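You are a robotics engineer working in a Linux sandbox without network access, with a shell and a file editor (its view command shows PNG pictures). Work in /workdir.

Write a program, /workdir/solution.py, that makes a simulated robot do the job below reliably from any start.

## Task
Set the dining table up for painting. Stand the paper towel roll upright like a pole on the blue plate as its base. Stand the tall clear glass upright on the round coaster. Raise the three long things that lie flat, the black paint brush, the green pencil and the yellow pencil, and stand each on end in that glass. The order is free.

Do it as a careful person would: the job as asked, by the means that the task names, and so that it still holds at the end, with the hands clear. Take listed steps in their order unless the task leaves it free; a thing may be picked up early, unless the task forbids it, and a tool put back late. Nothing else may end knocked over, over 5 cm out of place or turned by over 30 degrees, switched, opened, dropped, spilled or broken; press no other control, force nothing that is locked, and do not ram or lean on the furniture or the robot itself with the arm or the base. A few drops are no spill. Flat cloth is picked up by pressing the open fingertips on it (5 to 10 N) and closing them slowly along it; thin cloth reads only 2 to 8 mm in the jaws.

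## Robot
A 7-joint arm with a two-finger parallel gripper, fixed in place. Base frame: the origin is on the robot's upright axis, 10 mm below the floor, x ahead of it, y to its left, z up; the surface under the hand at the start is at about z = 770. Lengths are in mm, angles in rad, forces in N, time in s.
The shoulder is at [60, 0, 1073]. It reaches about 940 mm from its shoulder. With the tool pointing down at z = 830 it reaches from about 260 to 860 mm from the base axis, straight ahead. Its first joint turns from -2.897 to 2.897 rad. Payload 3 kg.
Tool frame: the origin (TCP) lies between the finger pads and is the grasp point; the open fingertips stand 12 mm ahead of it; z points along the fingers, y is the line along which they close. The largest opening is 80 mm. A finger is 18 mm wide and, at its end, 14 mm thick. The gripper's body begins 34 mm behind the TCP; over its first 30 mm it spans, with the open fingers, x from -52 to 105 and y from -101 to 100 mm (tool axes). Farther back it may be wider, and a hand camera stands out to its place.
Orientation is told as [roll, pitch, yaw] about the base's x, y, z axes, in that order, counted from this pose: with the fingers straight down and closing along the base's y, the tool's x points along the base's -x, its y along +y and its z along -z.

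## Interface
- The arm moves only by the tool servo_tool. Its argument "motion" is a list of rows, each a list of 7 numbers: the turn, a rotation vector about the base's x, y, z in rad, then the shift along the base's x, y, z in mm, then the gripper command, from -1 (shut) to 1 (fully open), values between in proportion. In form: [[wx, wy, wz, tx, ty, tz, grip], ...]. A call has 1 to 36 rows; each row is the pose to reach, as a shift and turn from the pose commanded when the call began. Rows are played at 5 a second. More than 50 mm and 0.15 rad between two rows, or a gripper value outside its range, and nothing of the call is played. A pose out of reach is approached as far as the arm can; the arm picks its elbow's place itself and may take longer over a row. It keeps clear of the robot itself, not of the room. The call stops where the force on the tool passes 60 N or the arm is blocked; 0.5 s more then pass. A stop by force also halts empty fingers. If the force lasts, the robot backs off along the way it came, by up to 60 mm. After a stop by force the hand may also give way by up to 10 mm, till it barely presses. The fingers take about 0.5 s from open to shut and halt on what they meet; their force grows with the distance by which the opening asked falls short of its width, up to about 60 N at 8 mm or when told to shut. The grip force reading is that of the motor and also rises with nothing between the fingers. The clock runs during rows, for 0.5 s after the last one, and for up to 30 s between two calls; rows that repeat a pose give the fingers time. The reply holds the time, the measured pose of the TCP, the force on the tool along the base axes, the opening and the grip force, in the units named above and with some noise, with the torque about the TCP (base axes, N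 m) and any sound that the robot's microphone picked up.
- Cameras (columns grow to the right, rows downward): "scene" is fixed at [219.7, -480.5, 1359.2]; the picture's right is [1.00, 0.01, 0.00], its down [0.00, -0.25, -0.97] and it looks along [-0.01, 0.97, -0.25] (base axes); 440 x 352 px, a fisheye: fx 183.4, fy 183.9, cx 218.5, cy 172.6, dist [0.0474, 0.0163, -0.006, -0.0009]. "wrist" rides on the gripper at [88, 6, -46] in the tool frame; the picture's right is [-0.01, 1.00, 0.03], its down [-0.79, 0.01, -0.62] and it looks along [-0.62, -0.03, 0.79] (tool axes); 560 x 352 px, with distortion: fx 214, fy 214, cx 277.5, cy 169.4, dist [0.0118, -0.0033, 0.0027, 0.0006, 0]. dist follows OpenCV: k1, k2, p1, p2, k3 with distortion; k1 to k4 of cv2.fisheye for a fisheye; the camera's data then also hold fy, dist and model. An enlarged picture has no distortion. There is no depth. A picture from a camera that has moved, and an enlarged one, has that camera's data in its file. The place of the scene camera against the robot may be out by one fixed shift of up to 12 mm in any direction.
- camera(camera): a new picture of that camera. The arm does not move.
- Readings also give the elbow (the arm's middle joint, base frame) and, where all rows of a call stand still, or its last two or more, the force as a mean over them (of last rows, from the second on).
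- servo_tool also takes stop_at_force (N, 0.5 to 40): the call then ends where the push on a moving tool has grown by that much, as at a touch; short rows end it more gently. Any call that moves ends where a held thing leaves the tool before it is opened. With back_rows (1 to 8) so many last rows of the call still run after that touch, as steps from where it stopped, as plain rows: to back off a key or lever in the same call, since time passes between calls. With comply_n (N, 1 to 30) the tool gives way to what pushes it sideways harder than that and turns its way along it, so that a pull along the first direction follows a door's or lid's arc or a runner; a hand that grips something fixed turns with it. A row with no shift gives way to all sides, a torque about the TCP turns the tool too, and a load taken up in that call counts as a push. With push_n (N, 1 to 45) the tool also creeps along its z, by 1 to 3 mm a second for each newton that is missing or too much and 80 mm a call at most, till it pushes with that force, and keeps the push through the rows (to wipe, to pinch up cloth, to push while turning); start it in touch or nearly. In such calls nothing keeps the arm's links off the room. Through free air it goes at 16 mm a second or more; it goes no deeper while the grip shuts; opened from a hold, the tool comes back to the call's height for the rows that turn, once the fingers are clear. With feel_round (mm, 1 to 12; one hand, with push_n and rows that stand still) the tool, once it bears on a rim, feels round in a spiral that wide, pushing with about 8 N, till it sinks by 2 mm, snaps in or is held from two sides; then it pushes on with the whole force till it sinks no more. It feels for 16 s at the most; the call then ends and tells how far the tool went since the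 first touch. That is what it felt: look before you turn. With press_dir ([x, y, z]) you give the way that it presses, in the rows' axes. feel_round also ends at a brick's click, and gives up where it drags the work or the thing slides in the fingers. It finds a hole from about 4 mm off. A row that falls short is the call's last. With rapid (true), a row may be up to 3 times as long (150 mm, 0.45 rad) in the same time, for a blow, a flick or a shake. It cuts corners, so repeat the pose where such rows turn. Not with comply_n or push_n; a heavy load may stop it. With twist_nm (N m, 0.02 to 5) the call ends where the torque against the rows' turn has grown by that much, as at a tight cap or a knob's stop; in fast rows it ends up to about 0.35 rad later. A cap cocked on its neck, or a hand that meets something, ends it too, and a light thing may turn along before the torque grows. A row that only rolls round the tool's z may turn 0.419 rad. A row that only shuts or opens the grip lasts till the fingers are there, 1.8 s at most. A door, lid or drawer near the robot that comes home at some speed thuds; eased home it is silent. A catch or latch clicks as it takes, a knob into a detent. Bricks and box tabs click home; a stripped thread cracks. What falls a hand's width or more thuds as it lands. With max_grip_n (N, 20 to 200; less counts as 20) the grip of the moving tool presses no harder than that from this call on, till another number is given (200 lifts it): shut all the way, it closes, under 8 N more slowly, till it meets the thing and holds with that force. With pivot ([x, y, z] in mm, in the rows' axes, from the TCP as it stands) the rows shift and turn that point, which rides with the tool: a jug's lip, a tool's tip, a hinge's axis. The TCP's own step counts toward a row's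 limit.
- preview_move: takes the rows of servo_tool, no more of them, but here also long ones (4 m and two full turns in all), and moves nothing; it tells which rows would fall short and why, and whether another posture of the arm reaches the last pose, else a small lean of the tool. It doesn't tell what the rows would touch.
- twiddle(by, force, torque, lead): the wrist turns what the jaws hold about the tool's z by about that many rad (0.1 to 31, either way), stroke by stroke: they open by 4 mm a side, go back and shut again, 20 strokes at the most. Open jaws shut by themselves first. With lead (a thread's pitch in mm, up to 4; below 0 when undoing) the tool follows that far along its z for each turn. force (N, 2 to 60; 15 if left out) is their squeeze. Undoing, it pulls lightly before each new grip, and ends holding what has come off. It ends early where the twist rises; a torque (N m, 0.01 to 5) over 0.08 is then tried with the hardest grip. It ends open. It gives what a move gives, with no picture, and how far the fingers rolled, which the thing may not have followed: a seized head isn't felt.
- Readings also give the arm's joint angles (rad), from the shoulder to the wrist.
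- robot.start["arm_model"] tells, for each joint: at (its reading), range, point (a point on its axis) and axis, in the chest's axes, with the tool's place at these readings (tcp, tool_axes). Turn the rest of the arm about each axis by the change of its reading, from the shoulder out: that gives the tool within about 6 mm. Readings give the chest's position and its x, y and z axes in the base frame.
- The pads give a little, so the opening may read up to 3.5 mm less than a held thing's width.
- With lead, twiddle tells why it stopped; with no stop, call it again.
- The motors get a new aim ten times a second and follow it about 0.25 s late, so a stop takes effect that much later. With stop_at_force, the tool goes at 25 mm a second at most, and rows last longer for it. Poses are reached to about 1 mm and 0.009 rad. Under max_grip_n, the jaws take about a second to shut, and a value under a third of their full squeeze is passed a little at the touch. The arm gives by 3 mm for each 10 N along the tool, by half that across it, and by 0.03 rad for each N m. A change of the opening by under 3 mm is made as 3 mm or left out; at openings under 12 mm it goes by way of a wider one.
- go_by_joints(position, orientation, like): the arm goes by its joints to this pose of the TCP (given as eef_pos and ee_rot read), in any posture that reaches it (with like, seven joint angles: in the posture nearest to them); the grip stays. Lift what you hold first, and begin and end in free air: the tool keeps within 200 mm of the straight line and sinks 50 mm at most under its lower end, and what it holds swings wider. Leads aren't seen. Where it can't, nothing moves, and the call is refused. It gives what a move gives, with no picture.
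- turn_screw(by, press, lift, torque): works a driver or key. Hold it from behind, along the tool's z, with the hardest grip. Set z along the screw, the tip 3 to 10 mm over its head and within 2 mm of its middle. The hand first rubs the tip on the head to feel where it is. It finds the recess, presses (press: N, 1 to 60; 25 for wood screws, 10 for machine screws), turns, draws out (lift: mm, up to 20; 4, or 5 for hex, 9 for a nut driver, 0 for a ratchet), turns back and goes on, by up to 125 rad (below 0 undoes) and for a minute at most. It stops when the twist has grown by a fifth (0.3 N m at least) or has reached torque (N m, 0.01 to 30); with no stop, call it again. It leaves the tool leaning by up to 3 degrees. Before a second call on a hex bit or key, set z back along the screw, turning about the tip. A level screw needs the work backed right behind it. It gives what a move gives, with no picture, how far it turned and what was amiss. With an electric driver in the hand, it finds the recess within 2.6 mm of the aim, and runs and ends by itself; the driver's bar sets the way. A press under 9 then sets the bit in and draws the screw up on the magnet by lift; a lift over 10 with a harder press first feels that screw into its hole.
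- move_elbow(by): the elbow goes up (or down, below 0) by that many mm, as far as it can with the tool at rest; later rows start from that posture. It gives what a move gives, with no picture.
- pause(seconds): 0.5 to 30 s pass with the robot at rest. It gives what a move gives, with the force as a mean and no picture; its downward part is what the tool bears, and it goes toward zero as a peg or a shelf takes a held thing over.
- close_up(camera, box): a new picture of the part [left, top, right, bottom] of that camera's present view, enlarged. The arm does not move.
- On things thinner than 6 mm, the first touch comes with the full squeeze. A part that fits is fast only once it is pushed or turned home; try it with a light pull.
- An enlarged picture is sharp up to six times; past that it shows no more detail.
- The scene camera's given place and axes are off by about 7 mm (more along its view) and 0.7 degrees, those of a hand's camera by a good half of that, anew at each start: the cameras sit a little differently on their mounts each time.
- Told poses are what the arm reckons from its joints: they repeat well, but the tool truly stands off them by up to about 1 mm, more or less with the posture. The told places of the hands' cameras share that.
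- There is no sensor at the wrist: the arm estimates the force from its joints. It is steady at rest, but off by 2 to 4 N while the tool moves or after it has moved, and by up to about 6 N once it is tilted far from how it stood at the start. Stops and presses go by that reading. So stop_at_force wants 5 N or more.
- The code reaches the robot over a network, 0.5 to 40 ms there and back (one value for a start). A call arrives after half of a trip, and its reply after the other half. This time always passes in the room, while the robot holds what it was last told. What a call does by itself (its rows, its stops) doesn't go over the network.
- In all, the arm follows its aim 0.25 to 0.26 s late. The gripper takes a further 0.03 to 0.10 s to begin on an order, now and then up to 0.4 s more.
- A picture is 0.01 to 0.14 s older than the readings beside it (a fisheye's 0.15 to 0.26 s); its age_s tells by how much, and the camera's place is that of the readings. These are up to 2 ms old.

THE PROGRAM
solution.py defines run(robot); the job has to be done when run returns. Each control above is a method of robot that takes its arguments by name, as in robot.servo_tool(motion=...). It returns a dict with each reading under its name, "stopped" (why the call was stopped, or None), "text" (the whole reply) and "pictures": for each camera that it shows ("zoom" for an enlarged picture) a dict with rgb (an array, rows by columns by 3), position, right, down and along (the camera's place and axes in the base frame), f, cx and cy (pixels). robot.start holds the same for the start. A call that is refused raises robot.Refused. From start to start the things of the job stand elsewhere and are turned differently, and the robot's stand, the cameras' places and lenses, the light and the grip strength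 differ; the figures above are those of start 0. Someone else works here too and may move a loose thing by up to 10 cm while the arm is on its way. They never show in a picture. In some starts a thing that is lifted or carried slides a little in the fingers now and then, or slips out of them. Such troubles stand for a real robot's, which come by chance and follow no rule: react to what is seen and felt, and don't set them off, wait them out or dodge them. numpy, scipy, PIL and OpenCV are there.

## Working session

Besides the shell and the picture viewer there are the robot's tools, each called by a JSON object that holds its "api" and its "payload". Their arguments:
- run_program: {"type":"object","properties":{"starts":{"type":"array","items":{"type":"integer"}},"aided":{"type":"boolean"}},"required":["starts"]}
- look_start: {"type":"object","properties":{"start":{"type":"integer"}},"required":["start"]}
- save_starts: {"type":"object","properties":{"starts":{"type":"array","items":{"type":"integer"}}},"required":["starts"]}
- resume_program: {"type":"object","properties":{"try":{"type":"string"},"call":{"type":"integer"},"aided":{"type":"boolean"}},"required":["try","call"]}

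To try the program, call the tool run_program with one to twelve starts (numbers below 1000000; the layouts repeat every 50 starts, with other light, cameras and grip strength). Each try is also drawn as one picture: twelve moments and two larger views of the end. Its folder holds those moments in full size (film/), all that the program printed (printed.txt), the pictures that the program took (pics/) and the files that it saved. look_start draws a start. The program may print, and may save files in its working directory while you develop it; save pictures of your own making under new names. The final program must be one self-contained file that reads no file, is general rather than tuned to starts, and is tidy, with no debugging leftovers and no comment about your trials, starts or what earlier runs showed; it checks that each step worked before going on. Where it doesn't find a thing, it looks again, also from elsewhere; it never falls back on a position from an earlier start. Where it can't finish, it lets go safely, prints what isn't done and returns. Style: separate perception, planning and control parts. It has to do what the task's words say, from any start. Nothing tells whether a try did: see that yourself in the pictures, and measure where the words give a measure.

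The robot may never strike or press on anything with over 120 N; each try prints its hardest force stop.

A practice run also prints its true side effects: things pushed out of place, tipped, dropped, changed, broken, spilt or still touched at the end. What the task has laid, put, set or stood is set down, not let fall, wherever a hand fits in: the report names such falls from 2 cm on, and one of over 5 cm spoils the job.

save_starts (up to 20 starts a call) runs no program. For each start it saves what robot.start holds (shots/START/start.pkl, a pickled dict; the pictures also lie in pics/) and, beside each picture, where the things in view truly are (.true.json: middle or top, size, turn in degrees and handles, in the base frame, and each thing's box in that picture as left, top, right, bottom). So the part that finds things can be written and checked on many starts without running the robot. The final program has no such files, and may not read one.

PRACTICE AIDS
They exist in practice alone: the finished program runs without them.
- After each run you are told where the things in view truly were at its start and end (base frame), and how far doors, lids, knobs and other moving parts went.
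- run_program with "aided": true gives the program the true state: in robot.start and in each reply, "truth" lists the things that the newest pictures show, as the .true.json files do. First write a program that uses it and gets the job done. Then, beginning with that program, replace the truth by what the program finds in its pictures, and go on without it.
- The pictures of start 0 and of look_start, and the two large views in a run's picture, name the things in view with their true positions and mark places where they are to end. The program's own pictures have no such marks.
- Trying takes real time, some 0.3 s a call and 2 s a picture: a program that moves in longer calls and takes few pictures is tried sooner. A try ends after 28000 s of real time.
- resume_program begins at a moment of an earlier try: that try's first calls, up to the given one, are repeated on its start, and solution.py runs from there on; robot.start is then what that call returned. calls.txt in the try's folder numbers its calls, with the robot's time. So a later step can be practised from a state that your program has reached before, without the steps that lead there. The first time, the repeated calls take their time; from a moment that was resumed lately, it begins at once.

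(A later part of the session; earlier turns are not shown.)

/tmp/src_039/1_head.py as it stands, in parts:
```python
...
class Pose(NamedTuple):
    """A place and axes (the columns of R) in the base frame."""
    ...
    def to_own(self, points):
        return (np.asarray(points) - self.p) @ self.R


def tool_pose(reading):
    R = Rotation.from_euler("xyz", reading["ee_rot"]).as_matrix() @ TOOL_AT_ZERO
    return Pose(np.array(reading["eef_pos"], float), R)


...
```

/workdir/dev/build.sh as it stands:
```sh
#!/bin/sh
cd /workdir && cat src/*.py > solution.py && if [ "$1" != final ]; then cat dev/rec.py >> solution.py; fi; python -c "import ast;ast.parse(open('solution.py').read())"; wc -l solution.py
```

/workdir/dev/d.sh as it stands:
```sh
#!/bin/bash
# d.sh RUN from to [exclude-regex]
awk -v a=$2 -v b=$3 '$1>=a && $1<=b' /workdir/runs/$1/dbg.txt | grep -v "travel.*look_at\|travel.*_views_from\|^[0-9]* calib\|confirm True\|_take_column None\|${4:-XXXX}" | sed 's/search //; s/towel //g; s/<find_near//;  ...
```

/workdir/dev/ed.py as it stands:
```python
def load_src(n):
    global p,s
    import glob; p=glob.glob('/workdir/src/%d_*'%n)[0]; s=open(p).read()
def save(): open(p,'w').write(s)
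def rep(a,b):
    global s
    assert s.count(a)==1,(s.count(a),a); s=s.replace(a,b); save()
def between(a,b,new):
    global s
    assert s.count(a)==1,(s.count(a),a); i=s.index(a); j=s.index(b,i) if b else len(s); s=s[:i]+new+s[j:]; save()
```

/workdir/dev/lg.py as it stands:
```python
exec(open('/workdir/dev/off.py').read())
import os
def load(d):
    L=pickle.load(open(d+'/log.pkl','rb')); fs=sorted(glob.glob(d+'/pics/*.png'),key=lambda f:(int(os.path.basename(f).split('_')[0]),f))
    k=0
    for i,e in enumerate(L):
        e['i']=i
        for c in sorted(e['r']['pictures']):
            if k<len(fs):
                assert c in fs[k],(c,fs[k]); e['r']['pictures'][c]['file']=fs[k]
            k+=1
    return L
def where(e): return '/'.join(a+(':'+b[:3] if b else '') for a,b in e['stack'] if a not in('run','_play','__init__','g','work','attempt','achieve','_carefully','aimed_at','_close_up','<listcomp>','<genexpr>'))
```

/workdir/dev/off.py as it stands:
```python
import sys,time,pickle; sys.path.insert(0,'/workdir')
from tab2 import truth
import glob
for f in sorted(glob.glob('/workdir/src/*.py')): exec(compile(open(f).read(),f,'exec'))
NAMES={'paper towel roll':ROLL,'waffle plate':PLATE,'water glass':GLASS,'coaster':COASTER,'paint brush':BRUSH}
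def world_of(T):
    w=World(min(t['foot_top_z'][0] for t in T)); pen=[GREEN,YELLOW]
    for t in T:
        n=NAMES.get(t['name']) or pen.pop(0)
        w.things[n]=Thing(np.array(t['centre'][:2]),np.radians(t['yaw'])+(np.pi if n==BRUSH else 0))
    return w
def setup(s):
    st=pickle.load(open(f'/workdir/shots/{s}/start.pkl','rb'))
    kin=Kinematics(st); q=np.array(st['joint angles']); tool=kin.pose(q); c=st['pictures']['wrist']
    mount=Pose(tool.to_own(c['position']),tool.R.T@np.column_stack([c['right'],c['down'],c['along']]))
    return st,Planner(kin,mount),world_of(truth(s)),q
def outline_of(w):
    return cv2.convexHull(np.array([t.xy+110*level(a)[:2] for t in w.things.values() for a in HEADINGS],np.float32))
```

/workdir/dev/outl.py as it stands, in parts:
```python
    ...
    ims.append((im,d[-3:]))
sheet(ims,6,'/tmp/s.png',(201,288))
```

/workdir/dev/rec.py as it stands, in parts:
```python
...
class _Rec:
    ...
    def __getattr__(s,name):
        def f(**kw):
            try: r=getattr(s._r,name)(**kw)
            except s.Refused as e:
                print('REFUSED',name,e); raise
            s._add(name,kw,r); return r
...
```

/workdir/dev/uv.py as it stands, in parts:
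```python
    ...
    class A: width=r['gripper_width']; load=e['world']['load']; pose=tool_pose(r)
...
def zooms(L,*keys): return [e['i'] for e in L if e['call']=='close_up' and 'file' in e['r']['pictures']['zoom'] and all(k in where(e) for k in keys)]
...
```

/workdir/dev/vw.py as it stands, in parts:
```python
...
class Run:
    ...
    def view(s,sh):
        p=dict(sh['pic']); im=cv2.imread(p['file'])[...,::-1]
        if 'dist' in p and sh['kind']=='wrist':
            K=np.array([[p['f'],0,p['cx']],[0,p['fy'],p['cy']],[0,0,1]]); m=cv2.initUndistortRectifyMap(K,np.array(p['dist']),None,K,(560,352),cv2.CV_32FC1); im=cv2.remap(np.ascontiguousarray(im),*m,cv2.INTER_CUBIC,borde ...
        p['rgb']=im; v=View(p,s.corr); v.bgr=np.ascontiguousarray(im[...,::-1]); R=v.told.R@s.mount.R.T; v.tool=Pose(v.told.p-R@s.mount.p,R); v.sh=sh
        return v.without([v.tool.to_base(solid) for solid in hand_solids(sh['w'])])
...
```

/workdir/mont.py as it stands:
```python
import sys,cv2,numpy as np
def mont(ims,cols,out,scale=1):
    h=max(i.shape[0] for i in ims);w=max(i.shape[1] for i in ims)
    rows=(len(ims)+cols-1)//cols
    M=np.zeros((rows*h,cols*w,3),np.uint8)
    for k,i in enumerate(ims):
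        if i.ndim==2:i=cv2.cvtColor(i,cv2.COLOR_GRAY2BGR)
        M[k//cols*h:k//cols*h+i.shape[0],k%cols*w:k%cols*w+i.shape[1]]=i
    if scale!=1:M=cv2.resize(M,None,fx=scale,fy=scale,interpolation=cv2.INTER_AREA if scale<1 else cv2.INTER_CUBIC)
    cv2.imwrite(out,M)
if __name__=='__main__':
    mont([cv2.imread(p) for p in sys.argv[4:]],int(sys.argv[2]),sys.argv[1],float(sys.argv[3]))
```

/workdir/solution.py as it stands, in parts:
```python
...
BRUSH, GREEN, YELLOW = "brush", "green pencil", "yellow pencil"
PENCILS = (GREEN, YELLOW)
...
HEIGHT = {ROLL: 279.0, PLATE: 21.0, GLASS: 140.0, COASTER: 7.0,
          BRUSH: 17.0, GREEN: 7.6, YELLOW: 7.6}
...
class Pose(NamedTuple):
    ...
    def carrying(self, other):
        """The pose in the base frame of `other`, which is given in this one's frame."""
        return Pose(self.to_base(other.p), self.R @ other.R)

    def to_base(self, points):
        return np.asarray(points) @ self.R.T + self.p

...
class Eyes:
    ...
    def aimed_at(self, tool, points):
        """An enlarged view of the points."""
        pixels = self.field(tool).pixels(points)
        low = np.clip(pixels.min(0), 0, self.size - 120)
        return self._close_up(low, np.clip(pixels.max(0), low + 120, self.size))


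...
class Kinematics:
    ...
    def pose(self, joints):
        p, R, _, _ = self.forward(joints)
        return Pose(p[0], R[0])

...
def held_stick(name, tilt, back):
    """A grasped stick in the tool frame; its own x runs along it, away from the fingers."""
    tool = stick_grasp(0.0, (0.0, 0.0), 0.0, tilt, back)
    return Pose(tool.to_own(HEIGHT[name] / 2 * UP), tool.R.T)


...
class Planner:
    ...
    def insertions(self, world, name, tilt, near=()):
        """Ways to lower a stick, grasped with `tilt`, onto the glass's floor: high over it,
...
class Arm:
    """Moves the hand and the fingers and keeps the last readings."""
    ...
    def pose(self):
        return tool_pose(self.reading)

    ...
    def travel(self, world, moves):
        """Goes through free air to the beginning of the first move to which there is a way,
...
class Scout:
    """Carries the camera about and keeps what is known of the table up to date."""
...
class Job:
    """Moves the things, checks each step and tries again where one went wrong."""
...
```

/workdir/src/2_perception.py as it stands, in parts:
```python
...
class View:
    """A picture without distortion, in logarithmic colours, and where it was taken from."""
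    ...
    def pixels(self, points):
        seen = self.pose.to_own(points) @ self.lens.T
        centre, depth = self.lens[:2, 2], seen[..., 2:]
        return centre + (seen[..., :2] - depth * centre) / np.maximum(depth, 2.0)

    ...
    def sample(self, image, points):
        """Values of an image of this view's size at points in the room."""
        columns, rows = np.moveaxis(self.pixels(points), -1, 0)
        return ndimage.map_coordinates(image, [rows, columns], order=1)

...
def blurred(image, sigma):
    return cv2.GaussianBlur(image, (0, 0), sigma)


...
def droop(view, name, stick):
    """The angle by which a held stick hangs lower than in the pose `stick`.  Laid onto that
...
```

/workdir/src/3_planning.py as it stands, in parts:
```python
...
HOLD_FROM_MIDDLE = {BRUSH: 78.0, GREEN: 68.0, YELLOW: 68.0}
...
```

```bash
cd /workdir && export OMP_NUM_THREADS=1 OPENBLAS_NUM_THREADS=1 && cat > /tmp/e.py <<'E'
exec(open('/workdir/dev/ed.py').read())
load_src(2)
between('''# Beginning, end and half''','''

def camera_pose''','''# Beginning, end and half width of a held stick's straight part that is in the camera's view.
STRAIGHT_PART = {BRUSH: (-48.0, -16.0, 24.5), **dict.fromkeys(PENCILS, (-22.0, 14.0, 3.5))}
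''')
E
python /tmp/e.py; dev/build.sh && cat >> solution.py <<'E'
def _pic(self,name,hold):
    stick = self.arm.pose.carrying(held_stick(name, hold.tilt, hold.back))
    first, last, half = STRAIGHT_PART[name]
    box = list(itertools.product((first - 2, last + 2), (-half - 4, half + 4), [0, 0.4*HEIGHT[name]]))
    self.eyes.aimed_at(self.arm.pose, stick.to_base(box))
def droop_of(self,name,hold): _pic(self,name,hold); return 0
def ref_of(self,name,hold): _pic(self,name,hold)
Scout.droop_of=droop_of
_ins=Job._insert; _take=Job._take_stick; _grip=Arm.grip
def _take2(self,name,pick):
    def grip(f): _grip(self.arm,f); ref_of(self.scout,name,pick)
    self.arm.grip=grip
    try: _take(self,name,pick); ref_of(self.scout,name,pick)
    finally: del self.arm.grip
Job._take_stick=_take2
def _insert2(self,name):
    moves=self.planner.insertions(self.world,name,self.hold.tilt,[self.arm.joints]); seen=[]
    for m in moves:
        if m.heading not in seen and len(seen)<5:
            seen.append(m.heading)
            try: self.arm.travel(self.world,[m])
            except NoWay: continue
            self.scout.droop_of(name,self.hold)
    _ins(self,name)
Job._insert=_insert2
Job.undone=lambda self:[]
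E
sed -i "s/print('REFUSED',name,e); raise/raise/" solution.py dev/rec.py
```

```text
2165 solution.py
```

{"api": "run_program", "payload": {"starts": [499,507,511,513,514,515,516,517], "aided": true}}

```text
start 499: the program ran to its end; ended at 400 s after 263 calls; force stops 0; side effects: none; picture: runs/042_start499/film.png
truly, at the start (base frame, mm): paper towel roll middle [890.0, -18.0, 905.0], turned -22.0 degrees; waffle plate middle [820.0, -321.0, 778.0], turned 17.0 degrees; water glass middle [585.0, 353.0, 836.0], turned -25.0 degrees; coaster middle [461.0, 77.0, 769.0], turned -50.0 degrees; paint brush middle [486.0, -300.0, 774.0], turned -177.0 degrees; pencil middle [652.0, 242.0, 770.0], turned 84.0 degrees; pencil middle [602.0, 198.0, 770.0], turned -109.0 degrees
truly, at the end (base frame, mm): paper towel roll middle [820.0, -321.0, 920.0], turned -26.0 degrees; waffle plate middle [820.0, -321.0, 778.0], turned 17.0 degrees; water glass middle [462.0, 79.0, 843.0], turned -26.0 degrees; coaster middle [461.0, 77.0, 769.0], turned -50.0 degrees; paint brush middle [459.0, 77.0, 892.0], turned -147.0 degrees; pencil middle [449.0, 67.0, 865.0], turned -74.0 degrees; pencil middle [474.0, 81.0, 862.0], turned 136.0 degrees
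The table is set up for painting.

start 507: the program ran to its end; ended at 824 s after 544 calls; force stops 0; side effects: none; picture: runs/042_start507/film.png
truly, at the start (base frame, mm): paper towel roll middle [852.0, -158.0, 897.0], turned 103.0 degrees; waffle plate middle [606.0, -315.0, 770.0], turned 88.0 degrees; water glass middle [740.0, 209.0, 827.0], turned 46.0 degrees; coaster middle [515.0, 85.0, 761.0], turned 154.0 degrees; paint brush middle [430.0, -133.0, 765.0], turned 96.0 degrees; pencil middle [400.0, 158.0, 761.0], turned 106.0 degrees
truly, at the end (base frame, mm): paper towel roll middle [605.0, -314.0, 909.0], turned 88.0 degrees; waffle plate middle [605.0, -314.0, 770.0], turned 88.0 degrees; water glass middle [521.0, 80.0, 834.0], turned 45.0 degrees; coaster middle [515.0, 85.0, 761.0], turned 154.0 degrees; paint brush middle [542.0, 129.0, 770.0], turned -11.0 degrees; pencil middle [520.0, 67.0, 855.0], turned 82.0 degrees; pencil middle [513.0, 75.0, 854.0], turned -129.0 degrees
towel roll: it does not bear where it should
brush: it did not come down on the glass's floor
brush: the arm was stopped: stopped in row 4: the held thing left the tool; the commanded pose is now the measured one
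brush: the arm was stopped: the held thing left the tool; the commanded pose is now the measured one
brush: the fingers stand 0 mm apart
brush: the arm was stopped: stopped in row 4: the held thing left the tool; the commanded pose is now the measured one
brush: the arm was stopped: stopped in row 16: the held thing left the tool; the commanded pose is now the measured one
The table is set up for painting.

start 511: the program ran to its end; ended at 369 s after 249 calls; force stops 0; side effects: none; picture: runs/042_start511/film.png
truly, at the start (base frame, mm): paper towel roll middle [836.0, -69.0, 892.0], turned -103.0 degrees; waffle plate middle [688.0, -324.0, 765.0], turned -37.0 degrees; water glass middle [860.0, 206.0, 822.0], turned 69.0 degrees; coaster middle [597.0, 164.0, 756.0], turned -91.0 degrees; paint brush middle [377.0, -91.0, 761.0], turned -51.0 degrees; pencil middle [563.0, 342.0, 756.0], turned 3.0 degrees; pencil middle [406.0, 196.0, 756.0], turned 34.0 degrees
truly, at the end (base frame, mm): paper towel roll middle [687.0, -325.0, 905.0], turned -103.0 degrees; waffle plate middle [687.0, -325.0, 765.0], turned -38.0 degrees; water glass middle [597.0, 164.0, 829.0], turned 39.0 degrees; coaster middle [597.0, 164.0, 756.0], turned -91.0 degrees; paint brush middle [589.0, 169.0, 878.0], turned 152.0 degrees; pencil middle [595.0, 146.0, 851.0], turned -33.0 degrees; pencil middle [612.0, 155.0, 850.0], turned -144.0 degrees
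The table is set up for painting.

start 513: the program ran to its end; ended at 375 s after 243 calls; force stops 0; side effects: none; picture: runs/042_start513/film.png
truly, at the start (base frame, mm): paper towel roll middle [929.0, -19.0, 901.0], turned -135.0 degrees; waffle plate middle [694.0, -210.0, 774.0], turned -56.0 degrees; water glass middle [718.0, 540.0, 832.0], turned -17.0 degrees; coaster middle [776.0, 314.0, 765.0], turned 79.0 degrees; paint brush middle [649.0, 74.0, 770.0], turned -153.0 degrees; pencil middle [581.0, 360.0, 766.0], turned -50.0 degrees; pencil middle [482.0, 263.0, 766.0], turned -175.0 degrees
truly, at the end (base frame, mm): paper towel roll middle [695.0, -211.0, 915.0], turned -139.0 degrees; waffle plate middle [695.0, -210.0, 774.0], turned -55.0 degrees; water glass middle [776.0, 314.0, 839.0], turned -17.0 degrees; coaster middle [776.0, 314.0, 765.0], turned 79.0 degrees; paint brush middle [773.0, 308.0, 888.0], turned 59.0 degrees; pencil middle [776.0, 339.0, 863.0], turned -95.0 degrees; pencil middle [795.0, 328.0, 863.0], turned -149.0 degrees
The table is set up for painting.

start 514: the program ran to its end; ended at 395 s after 252 calls; force stops 0; side effects: none; picture: runs/042_start514/film.png
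truly, at the start (base frame, mm): paper towel roll middle [758.0, 230.0, 894.0], turned -66.0 degrees; waffle plate middle [823.0, -193.0, 767.0], turned -167.0 degrees; water glass middle [830.0, 375.0, 825.0], turned 129.0 degrees; coaster middle [517.0, 342.0, 758.0], turned -119.0 degrees; paint brush middle [420.0, 17.0, 763.0], turned 109.0 degrees; pencil middle [655.0, 549.0, 759.0], turned -66.0 degrees; pencil middle [416.0, 371.0, 759.0], turned -59.0 degrees
truly, at the end (base frame, mm): paper towel roll middle [823.0, -193.0, 909.0], turned -60.0 degrees; waffle plate middle [822.0, -194.0, 767.0], turned -167.0 degrees; water glass middle [517.0, 341.0, 832.0], turned 84.0 degrees; coaster middle [518.0, 342.0, 758.0], turned -119.0 degrees; paint brush middle [519.0, 338.0, 881.0], turned 134.0 degrees; pencil middle [508.0, 324.0, 854.0], turned -57.0 degrees; pencil middle [514.0, 364.0, 857.0], turned -74.0 degrees
yellow pencil: the fingers stand 0 mm apart
The table is set up for painting.

start 515: the program ran to its end; ended at 359 s after 238 calls; force stops 0; side effects: none; picture: runs/042_start515/film.png
truly, at the start (base frame, mm): paper towel roll middle [917.0, 73.0, 906.0], turned 137.0 degrees; waffle plate middle [745.0, -232.0, 779.0], turned 157.0 degrees; water glass middle [813.0, 222.0, 837.0], turned 151.0 degrees; coaster middle [607.0, 11.0, 770.0], turned 10.0 degrees; paint brush middle [444.0, -185.0, 775.0], turned 74.0 degrees; pencil middle [683.0, 480.0, 771.0], turned 171.0 degrees; pencil middle [520.0, 214.0, 771.0], turned -23.0 degrees
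truly, at the end (base frame, mm): paper towel roll middle [745.0, -234.0, 920.0], turned 134.0 degrees; waffle plate middle [745.0, -233.0, 779.0], turned 157.0 degrees; water glass middle [607.0, 11.0, 844.0], turned 121.0 degrees; coaster middle [607.0, 11.0, 770.0], turned 10.0 degrees; paint brush middle [608.0, 13.0, 893.0], turned 60.0 degrees; pencil middle [596.0, 1.0, 864.0], turned 169.0 degrees; pencil middle [592.0, -9.0, 868.0], turned -141.0 degrees
The table is set up for painting.

start 516: the program ran to its end; ended at 369 s after 264 calls; force stops 0; side effects: none; picture: runs/042_start516/film.png
truly, at the start (base frame, mm): paper towel roll middle [795.0, -70.0, 896.0], turned 81.0 degrees; waffle plate middle [757.0, -321.0, 769.0], turned 35.0 degrees; water glass middle [845.0, 310.0, 826.0], turned -126.0 degrees; coaster middle [759.0, 110.0, 760.0], turned 49.0 degrees; paint brush middle [450.0, 11.0, 764.0], turned 32.0 degrees; pencil middle [625.0, 463.0, 760.0], turned -113.0 degrees; pencil middle [523.0, 219.0, 760.0], turned -134.0 degrees
truly, at the end (base frame, mm): paper towel roll middle [757.0, -321.0, 910.0], turned 87.0 degrees; waffle plate middle [757.0, -321.0, 769.0], turned 35.0 degrees; water glass middle [761.0, 109.0, 833.0], turned -127.0 degrees; coaster middle [760.0, 110.0, 760.0], turned 49.0 degrees; paint brush middle [762.0, 114.0, 882.0], turned 58.0 degrees; pencil middle [751.0, 93.0, 855.0], turned -13.0 degrees
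glass: it slid in the fingers or met something
The table is set up for painting.

start 517: the program ran to its end; ended at 377 s after 272 calls; force stops 0; side effects: none; picture: runs/042_start517/film.png
truly, at the start (base frame, mm): paper towel roll middle [865.0, 53.0, 909.0], turned -162.0 degrees; waffle plate middle [808.0, -175.0, 782.0], turned 66.0 degrees; water glass middle [789.0, 288.0, 840.0], turned 135.0 degrees; coaster middle [688.0, 257.0, 773.0], turned 102.0 degrees; paint brush middle [585.0, -98.0, 778.0], turned -93.0 degrees; pencil middle [725.0, 511.0, 774.0], turned 165.0 degrees; pencil middle [441.0, 466.0, 774.0], turned 58.0 degrees
truly, at the end (base frame, mm): paper towel roll middle [810.0, -178.0, 923.0], turned -165.0 degrees; waffle plate middle [811.0, -178.0, 782.0], turned 67.0 degrees; water glass middle [689.0, 257.0, 847.0], turned 135.0 degrees; coaster middle [688.0, 257.0, 773.0], turned 102.0 degrees; paint brush middle [691.0, 250.0, 896.0], turned 106.0 degrees; pencil middle [685.0, 281.0, 872.0], turned 89.0 degrees; pencil middle [667.0, 264.0, 872.0], turned 157.0 degrees
towel roll: the fingers met something on their way down
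brush: the arm was stopped: stopped in row 4: the held thing left the tool; the commanded pose is now the measured one
The table is set up for painting.
```

```bash
cd /workdir && export OMP_NUM_THREADS=1 OPENBLAS_NUM_THREADS=1; dev/d.sh 042_start507 225 544 '_insert2\|_fingers_to_table\|glass green\|glass yellow' | sed 's/the arm was stopped: //g; s/; the commanded pose is now the measured one//g'; cat > /tmp/x.py <<'E'
exec(open('/workdir/dev/lg.py').read())
L=load('runs/042_start507'); last=None
for e in L[225:]:
    r=e['r']
    if 'eef_pos' in r: R=r
    for t in r.get('truth',[]):
        if 'brush' in t['name']:
            tool=tool_pose(R); held=R['gripper_width']<60 and np.linalg.norm(tool.p-t['centre'])<150
            o=('H',np.round(tool.to_own(t['centre'])/2).astype(int).tolist(),R['gripper_width']) if held else ('T',t['centre'],t['tilt'])
            if o!=last: print(e['i'],where(e)[-14:],o[0],np.round(tool.to_own(t['centre']) if held else t['centre']).astype(int),t['tilt'],*( [R['gripper_width'],R['finger_force']] if held else []),end='; ')
            last=o
E
python /tmp/x.py
```

```text
228 touch <_insert -1.48;247 green:T 0.19 (521.0 187.9 h65);252 green:T 0.72 (513.3 174.9 h63);254 green 0.84 (508.2 160.6 h64);256 green 0.78 (508.7 165.7 h62);259 travel <_approach Move(c1.5 h242 t0.50);280 glass 0.94 (521.2 83.0);282 travel <_insert Move(c0.8 h315 t0.50);285 touch <_insert 0.46;297 yellow 0.93 (398.8 159.8 h106);299 yellow 0.79 (400.0 159.9 h107);302 travel <_approach Move(c2.3 h287 t0.50);328 glass 0.88 (521.3 82.9);331 travel <_insert Move(c1.2 h285 t0.50);334 touch <_insert 1.77;346 brush 0.89 (462.9 -124.1 h343);349 travel <_approach Move(c4.4 h343 t0.30);375 glass 0.62 (521.4 83.7);378 travel <_insert Move(c2.4 h300 t0.30);384 touch <_insert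 21.36;387 travel <_insert Move(c2.5 h315 t0.30);392 touch <_insert 21.26;395 travel <_insert Move(c2.8 h255 t0.30);400 touch <_insert 21.16;402 travel <_insert Move(c3.0 h330 t0.30);407 touch <_insert 29.46;410 travel <_insert Move(c3.6 h345 t0.30);415 touch <_insert 29.36;416 PRINT brush: it did not come down on the glass's floor;420 travel <_lay_stick Move(c0.8 h214 t0.30);421 touch <_lay_stick 1.62;429 brush 0.83 (480.5 289.5 h214);431 brush 0.84 (481.2 289.6 h214);433 travel <_approach Move(c2.7 h214 t0.50);439 PRINT brush: stopped in row 4: the held thing left the tool;445 brush 0.83 (481.1 291.5 h215);447 travel <_approach Move(c2.7 h215 t0.50);455 PRINT brush: the held thing left the tool;464 brush:T 0.20 (208.5 78.6 h92);469 brush:T 0.40 (585.4 469.0 h126);474 brush:T 0.71 (566.5 356.7 h216);476 brush 0.82 (566.5 357.2 h216);478 travel <_approach Move(c3.0 h216 t0.30);483 PRINT brush: the fingers stand 0 mm apart;488 brush 0.82 (576.0 271.7 h216);490 brush 0.86 (576.4 271.8 h216);492 travel <_approach Move(c2.9 h216 t0.50);498 PRINT brush: stopped in row 4: the held thing left the tool;504 brush 0.83 (573.6 275.3 h216);506 travel <_approach Move(c2.8 h216 t0.50);523 PRINT brush: stopped in row 16: the held thing left the tool;533 brush:T 0.40 (699.4 104.8 h354);538 brush:T 0.56 (542.3 133.1 h167);540 brush 0.83 (543.2 128.7 h170);540 PRINT The table is set up for painting.<run The table is set up for painting.;
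225 ch_down/follow T [ 464 -125  765] 0; 353 /grip:bru/grip H [74  1 30] 0 49.6 27.3; 359 avel/_swing_to H [73  0 36] 73 49.6 27.7; 362 avel/_swing_to H [73  0 36] 92 49.6 28.0; 363 avel/_swing_to H [77  1 37] 91 49.6 28.7; 365 wing_to/follow H [85  0 36] 133 49.6 27.9; 378 avel/_swing_to H [92  0 39] 89 49.6 28.0; 401 ru/move/follow H [100   1  41] 89 49.4 27.6; 408 ru/move/follow H [100   1  41] 89 49.4 28.1; 409 avel/_swing_to H [100   0  41] 89 49.4 27.9; 419 avel/_swing_to H [97  1 49] 35 49.4 28.0; 420 avel/_swing_to H [97  0 49] 6 49.4 27.8; 421 ouch_down/feel H [101   1  40] 2 49.4 27.7; 422 se:bru/open_to H [101   1  39] 0 55.4 0.1; 423 se:bru/open_to T [480 288 765] 0; 437 /grip:bru/grip H [66 -1 45] 0 49.6 27.7; 439 ru/move/follow H [41  2 91] 0 0.0 19.2; 442 ithdraw/follow H [ 12   1 144] 0 0.0 19.8; 443 thdraw/open_to T [480 290 765] 0; 451 /grip:bru/grip H [67  0 45] 0 49.6 28.0; 455 avel/_swing_to T [566 356 765] 0; 480 ouch_down/feel T [576 270 765] 0; 482 /grip:bru/grip H [114 -77  42] 0 0.0 20.8; 485 ithdraw/follow T [576 270 765] 0; 496 /grip:bru/grip H [67 -1 45] 0 49.6 27.9; 498 ru/move/follow H [38  4 97] 0 0.0 19.4; 501 ithdraw/follow H [  9   4 149] 0 0.0 18.9; 502 thdraw/open_to T [573 274 765] 0; 510 /grip:bru/grip H [67  0 45] 0 49.6 27.9; 512 ru/move/follow H [67  0 45] 0 49.6 27.9; 514 avel/_swing_to H [64  0 49] 117 49.6 27.8; 515 avel/_swing_to H [64  0 49] 91 49.6 28.3; 517 avel/_swing_to H [64  0 49] 91 49.6 27.8; 518 avel/_swing_to H [64  0 49] 91 49.6 27.7; 520 avel/_swing_to H [65  0 49] 91 49.6 28.0; 521 avel/_swing_to H [64  0 49] 91 49.6 27.6; 523 wing_to/follow T [542 129 770] 168; 524 olds_something T [542 129 770] 173; 
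```

```bash
cd /workdir && export OMP_NUM_THREADS=1 OPENBLAS_NUM_THREADS=1 && cat > /tmp/dd.py <<'E'
exec(open('/workdir/dev/uv.py').read())
G=[]
for d in sorted(glob.glob('runs/042_*')):
    L=load(d); st=L[0]['r']; tool=tool_pose(st); cam=camera_pose(st['pictures']['wrist']); mount=Pose(tool.to_own(cam.p),tool.R.T@cam.R); prev=None
    for i in zooms(L,'_pic'):
        e=L[i]; name=[b for a,b in e['stack'] if a=='_pic'][0]
        pe=next(x for x in L[i::-1] if x['call']!='close_up'); tool=tool_pose(pe['r'])
        tr=[t for t in e['r'].get('truth',[]) if ('brush' in t['name'] if name==BRUSH else 'pencil' in t['name']) and np.linalg.norm(t['centre']-tool.p)<120]
        c=tool.to_own(tr[0]['centre']) if tr else np.full(3,np.nan)
        if '/grip' in where(pe): G.append(dict(id='%s:%d'%(d[-3:],i),name=name,corr=e['world']['corr'],mount=tuple(mount),pics=[],tilt=round(float(np.arcsin(tool.R[2,0])),1)))
        G[-1]['pics'].append(dict(pic=dict(e['r']['pictures']['zoom']),c=c,tool=tuple(tool)))
G=[g for g in G if len(g['pics'])>2]
pickle.dump(G,open('dev/droop2.pkl','wb')); print(len(G))
E
python /tmp/dd.py; cat > dev/droop.py <<'E'
def edges_of(view,SG=1.0,E0=0.01):
    c=blurred(view.colour,SG)
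    gx=np.linalg.norm(cv2.Sobel(c,-1,1,0),axis=-1)/8; gy=np.linalg.norm(cv2.Sobel(c,-1,0,1),axis=-1)/8
    return (gx-blurred(gx,4))/(E0+blurred(np.hypot(gx,gy),4))
def held_edges(view,name,held):
    first,last,half=STRAIGHT_PART[name]; edge=edges_of(view)
    along=np.linspace(first,last,40); R=1.2 if name!=BRUSH else 2.0
    y=(np.array([-half,half])[:,None,None,None]+np.linspace(-R,R,41)[:,None,None]+np.linspace(-0.4,0.4,9)[:,None]*np.linspace(-1,1,40)).reshape(2,-1,40)
    lines=np.stack(np.broadcast_arrays(along,y,7.0 if name==BRUSH else 1.0),-1)
    s=view.sample(edge,held.to_base(lines)).mean(-1)
    return lines[[0,1],s.argmax(1)],s.max(1)
def droop3(view,name,tilt,lines,SL=0.1):
    edge=edges_of(view); T=np.arange(-0.15,0.5,0.01); S=[]
    sh=np.linspace(-SL,SL,3)[:,None,None,None]*np.array([0,1,0])
    for th in T:
        s=view.sample(edge,held_stick(name,tilt+th,HOLD_FROM_MIDDLE[name]).to_base(lines+sh)).mean(-1)
        S.append((s.sum(1)+s.min(1)).max())
    return T[np.argmax(S)],max(S)
E
cat > /tmp/dd2.py <<'E'
exec(open('/workdir/dev/uv.py').read()); exec(open('dev/droop.py').read())
G=pickle.load(open('dev/droop2.pkl','rb'))
f=lambda a:' '.join('%3.0f'%(100*v) for v in a)
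for g in G:
    V=[]; n=g['name']
    for x in g['pics']:
        p=dict(x['pic']); p['rgb']=cv2.imread(p['file'])[...,::-1]; v=View(p); v.pose=Pose(*g['mount']).carrying(Pose(*g['corr'])); V.append(v)
    held=held_stick(n,g['tilt'],HOLD_FROM_MIDDLE[n]); C=np.array([held.to_own(x['c']) for x in g['pics']]); true=np.arctan2(-(C[:,2]-C[0,2]),C[:,0]+HOLD_FROM_MIDDLE[n])
    o=[]
    for k in (0,1):
        lines,s=held_edges(V[k],n,held); o.append('w%.1f '%np.diff(lines[:,:,1].mean(1))[0]+f(droop3(v,n,g['tilt'],lines)[0] for v in V[2:8]))
    print(g['id'],n[0],g['tilt'],f(true[2:8]),'|',' | '.join(o))
E
python /tmp/dd2.py
```

```text
26
499:135 g 0.3   1   2   0   1   2   2 | w7.4  -1  -1   2 -10  -6   3 | w7.3   0  -1   2   7  -7   3
499:178 y 0.3   0  -0  -0  -2  -3   6 | w7.1   2   4   2   0   1  11 | w6.5   1   1   1   0   0   9
499:222 b 0.5  -1  -1  -1  -2  -1  -4 | w49.4  -1   0  -1   0   0  -4 | w48.7  -3  -3  -3  -3  -2  -7
507:178 g 0.3   1   1   0  -0   1  11 | w6.4  -3 -14  -4 -13 -13  -5 | w7.4  -3  -3  -3  -3  -3   5
507:264 g 0.5  -1  -1  -1  -0  -1  -3 | w7.9 -15 -15 -15 -15 -15 -15 | w7.8 -15  -5 -15 -15 -15 -15
507:307 y 0.5   1   0   1   1  -0   0 | w5.4  14  43  46 -15  45  29 | w5.5  14  18  16 -15 -15  29
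507:354 b 0.3   8   7   3   3   3   3 | w47.9   7   6   2  -1   2   2 | w48.1   7   6   3   2   2   0
507:511 b 0.5   6   6   6 | w48.9   6   5   6 | w49.0   6   6   7
511:114 g 0.3   1   1   0   1   1   2 | w5.0  -8  -3 -15   8  -7  -8 | w7.3  -7  -3  -4  -4  -5  -5
511:159 y 0.3   5   4   5   5   4   5 | w5.9   5   4   4   5   5   5 | w5.9   5   4   4   5   5   5
511:207 b 0.7   1   0   1   0   1   0 | w48.6  -3  -2   0  -2   3  -3 | w48.5  -5  -3  -5   2   4  -7
513:113 g 0.5   1   1   1   1   1   0 | w6.0   1   1   1  -6   2   2 | w7.4   1   1  -1  -5   1   2
513:158 y 0.5   1   0   0   0   1   1 | w6.0   1  -2   0   3   3   2 | w6.0   1  -2   0   3   3   2
513:203 b 0.5   1  -0  -0  -0   1  -0 | w48.0   0   0   1  -1  -1   0 | w47.7   0   1   0   0  -2   0
514:109 g 0.5   5   6   5   4   6   4 | w7.5  -9 -10 -14 -11 -14 -12 | w7.5  -9 -10 -14 -11 -14 -12
514:168 y 0.5   0  -0   1   1   1   0 | w6.3  -1  -1  -1  -1  -3  -2 | w7.4   1   2   1   0  -1   0
514:213 b 0.7  -1  -0   0  -1  -1  -0 | w48.8  -1  -1  -1  -2  -1  -1 | w48.6  -2  -1  -3  -2  -2   1
515:115 g 0.5   0   1  -0  -0   0   2 | w7.4   1   3   2   2   1   0 | w7.3   0   0  -2   0  -1  -1
515:157 y 0.3  -0   0   0   1   1   0 | w7.2   0   1  -3  -1  -1 -15 | w7.3   1   1  -2   0   0   6
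515:202 b 0.3  -0  -0  -1  -0   1   1 | w47.8  -2  -2  -2  -2  -1  -2 | w48.0  -1  -1  -1  -2  -1  -1
516:126 g 0.7  -1  -0   0  -0  -1   1 | w6.2  -1   0   0   0   0 -15 | w7.4   2   0   2   1  -4  22
516:179 y 0.5  -0   0  -0  -1  -1   5 | w6.0   0   2  -1   0   0 -15 | w5.9   0   0  -2  -1  -2 -15
516:224 b 0.5  -1  -1  -0  -1  -1  -2 | w48.3  -1   0   0   0   0  -2 | w48.0  -1  -1  -1  -1  -1  -2
517:128 g 0.5  -0   2   1   2   2   1 | w6.3   5 -15   1  -1  -1   3 | w7.4   5   8  11 -15 -15 -15
517:171 y 0.3   0   1   1   0   1   1 | w5.1  27 -14 -14 -15 -15 -15 | w5.1  31  -6 -15 -14 -13 -15
517:233 b 0.5   0  -0  -0   0   1   0 | w49.2   1   1   0   0   0   2 | w48.5  -2  -2  -2  -2  -2  -1
```

```bash
cd /workdir && export OMP_NUM_THREADS=1 OPENBLAS_NUM_THREADS=1 && cat > /tmp/dd3.py <<'E'
exec(open('/workdir/dev/uv.py').read()); exec(open('dev/droop.py').read())
G=pickle.load(open('dev/droop2.pkl','rb')); rows=[]
for g in G:
    if g['id'] not in '507:178 507:264 507:307 514:109 517:128 517:171 516:179 516:126 499:135 511:114 515:157 511:159'.split(): continue
    n=g['name']; held=held_stick(n,g['tilt'],HOLD_FROM_MIDDLE[n]); row=[]
    for x in g['pics'][:8]:
        p=dict(x['pic']); b=cv2.imread(p['file']); p['rgb']=b[...,::-1]; v=View(p); v.pose=Pose(*g['mount']).carrying(Pose(*g['corr']))
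        y,a=np.meshgrid(np.linspace(-6,6,92),np.linspace(14,-22,140))
        s=cv2.remap(b,np.float32(v.pixels(held.to_base(np.dstack([a,y,0*a+1])))),None,1); s[:,:2]=255; s[:2]=255; row.append(s)
    r=np.hstack(row); cv2.putText(r,g['id'],(4,16),0,.5,(0,0,0),1); rows.append(r)
    print(g['id'],[np.round(held.to_own(x['c'])).astype(int).tolist() for x in g['pics'][:8:7]],round(p['f']))
cv2.imwrite('/tmp/s.png',np.hstack([np.vstack(rows[:6]),np.vstack(rows[6:])]))
E
python /tmp/dd3.py
```

```text
499:135 [[1, 0, 0], [1, 0, -2]] 689
507:178 [[4, 0, 0], [5, 0, -9]] 597
507:264 [[2, 1, 4], [1, 0, 6]] 721
507:307 [[2, 0, 0], [2, 0, 0]] 721
511:114 [[2, 0, 0], [3, 0, -2]] 614
511:159 [[-4, -1, 0], [-4, 0, -4]] 614
514:109 [[-3, 0, 0], [-2, 1, -3]] 712
515:157 [[2, 0, 0], [2, 1, 0]] 661
516:126 [[-6, 0, -1], [-5, 1, -2]] 710
516:179 [[0, 0, -3], [0, 0, -6]] 710
517:128 [[0, 1, 0], [0, 1, -1]] 707
517:171 [[1, -1, 0], [1, 0, 0]] 587
```

View /tmp/s.png

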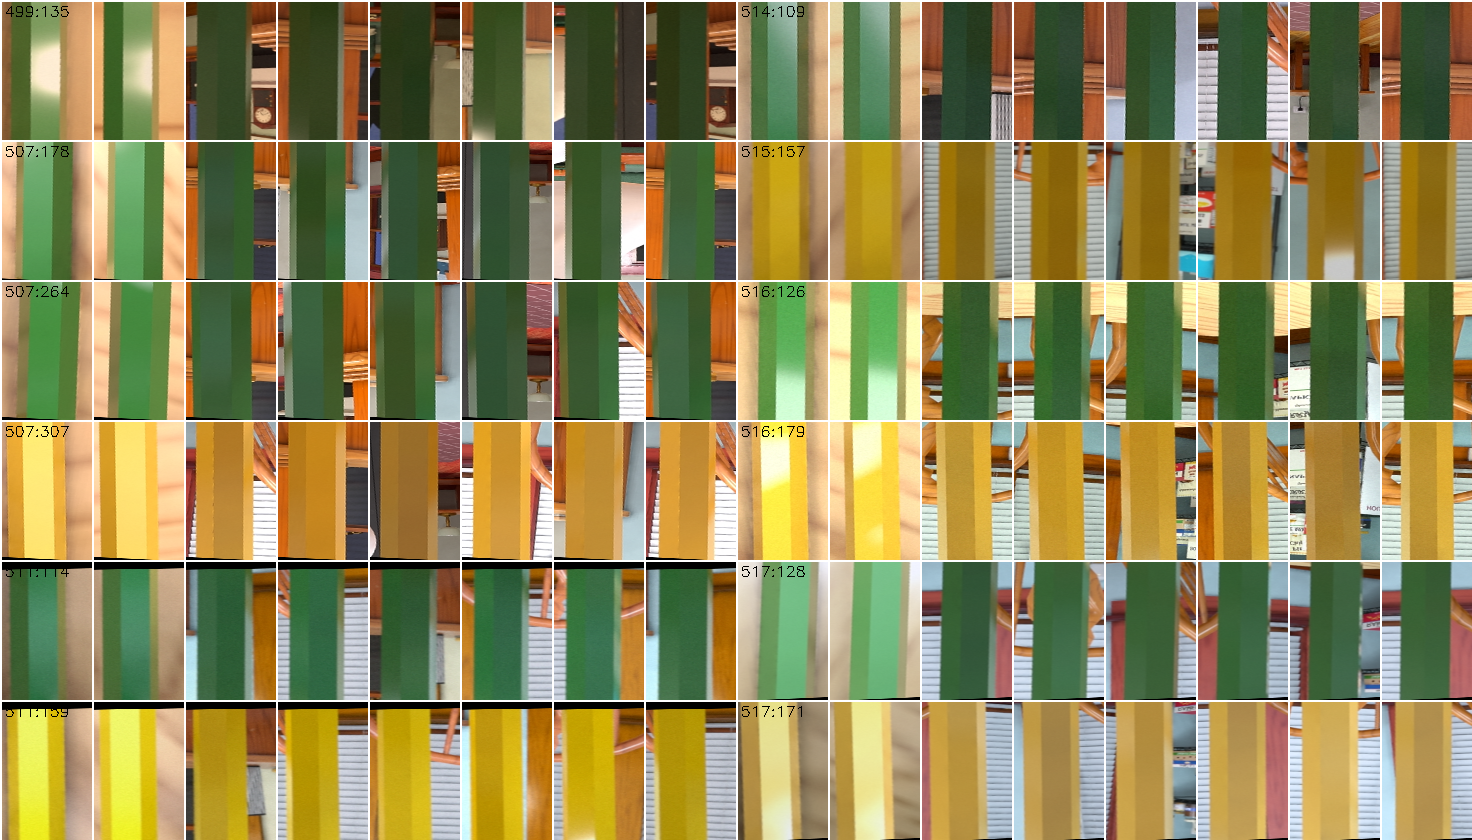

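```bash
cd /workdir && export OMP_NUM_THREADS=1 OPENBLAS_NUM_THREADS=1 && cat > dev/droop.py <<'E'
def edges_of(view,SG=1.0,E0=0.01,B=4):
    c=blurred(view.colour,SG)
    gx=np.linalg.norm(cv2.Sobel(c,-1,1,0),axis=-1)/8; gy=np.linalg.norm(cv2.Sobel(c,-1,0,1),axis=-1)/8
    if B==0: return gx/(E0+np.hypot(gx,2*gy))
    return (gx-blurred(gx,B))/(E0+blurred(np.hypot(gx,gy),B))
T=np.arange(-0.06,0.5,0.015)
def droop4(view,name,tilt,W,**k):
    first,last,_=STRAIGHT_PART[name]; edge=edges_of(view,**k); half=W/2 if name!=BRUSH else 24.15
    along=np.linspace(first,last,40)
    y=(np.array([-half,half])[:,None,None,None]+np.linspace(-1.5,1.5,41)[:,None,None]+np.linspace(-0.4,0.4,9)[:,None]*np.linspace(-1,1,40)).reshape(-1,40)
    lines=np.stack(np.broadcast_arrays(along,y,7.0 if name==BRUSH else 1.0),-1); S=[]
    for th in T:
        s=cv2.remap(edge,np.float32(view.pixels(held_stick(name,tilt+th,HOLD_FROM_MIDDLE[name]).to_base(lines))),None,1).mean(-1).reshape(2,-1)
        S.append((s.sum(0)+s.min(0)).max()/3)
    return np.array(S)
E
cat > /tmp/dd2.py <<'E'
exec(open('/workdir/dev/uv.py').read()); exec(open('dev/droop.py').read())
G=pickle.load(open('dev/droop2.pkl','rb'))
f=lambda a:' '.join('%3.0f'%(100*v) for v in a)
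for g in G:
    V=[]; n=g['name']
    for x in g['pics']:
        p=dict(x['pic']); p['rgb']=cv2.imread(p['file'])[...,::-1]; v=View(p); v.pose=Pose(*g['mount']).carrying(Pose(*g['corr'])); V.append(v)
    held=held_stick(n,g['tilt'],HOLD_FROM_MIDDLE[n]); C=np.array([held.to_own(x['c']) for x in g['pics']]); true=np.arctan2(-(C[:,2]),C[:,0]+HOLD_FROM_MIDDLE[n])
    o=[f(T[droop4(v,n,g['tilt'],7.35,**k).argmax()] for v in V[2:8]) for k in (dict(),dict(E0=0.05),dict(E0=0.08,B=0))]
    print(g['id'],n[0],g['tilt'],f(true[2:8]),'|',' | '.join(o))
E
python /tmp/dd2.py
```

```text
499:135 g 0.3   1   2   1   1   2   2 |   3  20  18  18  18  16 |   3  21  18  18  16  16 |  18  21  15  16  16  16
499:178 y 0.3   1   0   0  -2  -2   7 |  14   8   3  12   3  20 |  14   8   3  14   3  18 |  14   8   6  12   3  15
499:222 b 0.5  -0  -0  -0  -1  -0  -4 |  -4  -4  -4  -4  -6   4 |  -4  -4  -4  -4  -6   4 |  -4  -4  -4  -4  -4  -6
507:178 g 0.3   2   1   1   0   1  12 |   0  16  16  16   0   9 |   0  16  16  16   0   9 |   0  15  16  16  15  10
507:264 g 0.5  -7  -6  -6  -6  -6  -8 |  -6  15  15  14  14  -6 |  -6  15  -6  14  -6  -6 |  -6  14  -6  -6  -6  -6
507:307 y 0.5   1   0   1   1  -0   0 |  -3  -3  -4  -3  -3   2 |  -3  -4  -4  -3  -3   2 |  -2  -3  -3  -3  -3   3
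507:354 b 0.3   9   8   4   4   4   4 |   8   6  -2   4  -3   3 |   8   6  -2   4   6   3 |   8   6   3   3   3   3
507:511 b 0.5   7   7   7 |   4   2   2 |   4   2   2 |   4   2   2
511:114 g 0.3   1   1   1   1   2   2 |  24  22  21  24  22  21 |  24  22  21  24  22  21 |  24  22  20  24  21  21
511:159 y 0.3   5   5   5   6   5   6 |   9  32  30  16  28  32 |   9  32  28  16  28  32 |   9  30  28  15  27  32
511:207 b 0.7   1   0   1   0   1   0 |  -3  -3  -6  -3  -3  -3 |  -3  -3  -6  -3  -3  -3 |  -3  -3  -2  -3  -3  -3
513:113 g 0.5  -0   0   0   0   0  -1 |   0   0  -2  24   2   2 |   0   0  -2  -6   2   2 |   2   0  -2  -6   2   2
513:158 y 0.5   0  -1  -0  -1   1  -0 |  -2  -2  -3  38  38   0 |  -2  -2  -3  38  38   0 |   2  -2  -2   3  -2   0
513:203 b 0.5   1   0   0   1   1   0 |   2  -4   2   2   0   2 |   0  -4   2   2   0   2 |   0  -4   2   2   0  -2
514:109 g 0.5   6   6   6   5   6   5 |  21  26  21  24  21  26 |  21  26  21  24  21  26 |  21  26  22  24  22  26
514:168 y 0.5  -0  -1   0   1   0  -0 |   0   0   0   0  -2   0 |   0   0   0   0  -2   0 |   0   0   3   0  -3   0
514:213 b 0.7   1   1   1   1   1   1 |  -3  -4  -4  -4  -3  -3 |  -3  -4  -4  -4  -3  -3 |  -3  -3  -3  -3   3  -3
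515:115 g 0.5  -1  -0  -1  -1  -1   1 |  34   2  33   0   0  34 |  34   2  33   0   0  36 |  33   2  33   2   0  34
515:157 y 0.3  -0  -0  -0   1   1  -0 |  33  30  28   2   2  32 |  33  30  28   2   2  32 |  34  32  27   2   0  32
515:202 b 0.3   1   1   0   1   2   2 |   0  -4   2   0   0   0 |   0  -4   2   0   0   0 |   3  -2   2   0   0   0
516:126 g 0.7   1   1   2   2   1   3 |   2  33   2   2  30  20 |   2  33   2   2  32  20 |   2   3   2   0  -2  20
516:179 y 0.5   4   5   4   4   3   9 |   3  34   2   3   4   6 |   3  33   2   3   4   6 |   4  33   3   4   4   9
516:224 b 0.5   0   0   1   0   1  -1 |   0   0   0   0   0  -2 |   0   0   0   0   0  -2 |   0   0   0   0   0  -2
517:128 g 0.5  -0   1   1   2   2   1 |  26   2  20  20  15  20 |  26   2   6  18  15  20 |  20   2   6  18  15  18
517:171 y 0.3  -0   0   1   0   1   0 |  20   2  20   0   2   0 |  20   2  20   0   2   0 |  20   2  20   2   2   0
517:233 b 0.5   0  -0  -0   0   1   0 |  -3  -2  -3  -2  -3  -4 |  -3  -2  -3  -2  -3  -4 |  -3  -2  -2  -2  -3  -2
```

```bash
cd /workdir && export OMP_NUM_THREADS=1 OPENBLAS_NUM_THREADS=1 && sed -i 's|S.append((s.sum(0)+s.min(0)).max()/3)|S.append(s.min(0).max())|' dev/droop.py && cat > /tmp/dd2.py <<'E'
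exec(open('/workdir/dev/uv.py').read()); exec(open('dev/droop.py').read())
T=np.arange(-0.3,0.5,0.015)
G=pickle.load(open('dev/droop2.pkl','rb')); IM=[[],[],[]]; A=[]
for g in G:
    V=[]; n=g['name']
    for x in g['pics']:
        p=dict(x['pic']); p['rgb']=cv2.imread(p['file'])[...,::-1]; v=View(p); v.pose=Pose(*g['mount']).carrying(Pose(*g['corr'])); V.append(v)
    held=held_stick(n,g['tilt'],HOLD_FROM_MIDDLE[n]); C=np.array([held.to_own(x['c']) for x in g['pics']]); true=np.arctan2(-(C[:,2]),C[:,0]+HOLD_FROM_MIDDLE[n])
    for v,t in list(zip(V,true))[2:8]:
        SS=[droop4(v,n,g['tilt'],7.35,**k) for k in (dict(),dict(E0=0.003,B=3),dict(E0=0.003,B=2.5,SG=0.8))]; A.append((g['id'],n,t,SS))
        for im,S in zip(IM,SS):
            r=cv2.applyColorMap(np.uint8(np.clip(S/S.max(),0,1)*255)[None],cv2.COLORMAP_JET).repeat(6,0).repeat(8,1); r[2:4,int((t+0.3)/0.015*8)+3:][:,:3]=255 if n!=BRUSH else (255,0,255); im.append(r)
pickle.dump(A,open('/tmp/A.pkl','wb'))
cv2.imwrite('/tmp/s.png',np.hstack([np.vstack(i) for i in IM]))
for k in range(3):
    P=[a for a in A if a[1]!=BRUSH]
    print('at true',np.round(np.percentile([a[3][k][abs(T-a[2])<0.05].max() for a in P],[0,2,5,10,25,50]),2),'wider',np.round(np.percentile([a[3][k][T<a[2]-0.09].max() for a in P],[25,50,75,90,95,100]),2))
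E
python /tmp/dd2.py
```

```text
at true [0.14 0.25 0.34 0.4  0.69 0.89] wider [0.17 0.25 0.38 0.55 0.61 1.08]
at true [0.06 0.14 0.2  0.25 0.55 0.72] wider [0.13 0.18 0.29 0.41 0.51 0.82]
at true [0.04 0.08 0.12 0.21 0.48 0.64] wider [0.1  0.15 0.23 0.37 0.46 0.71]
```

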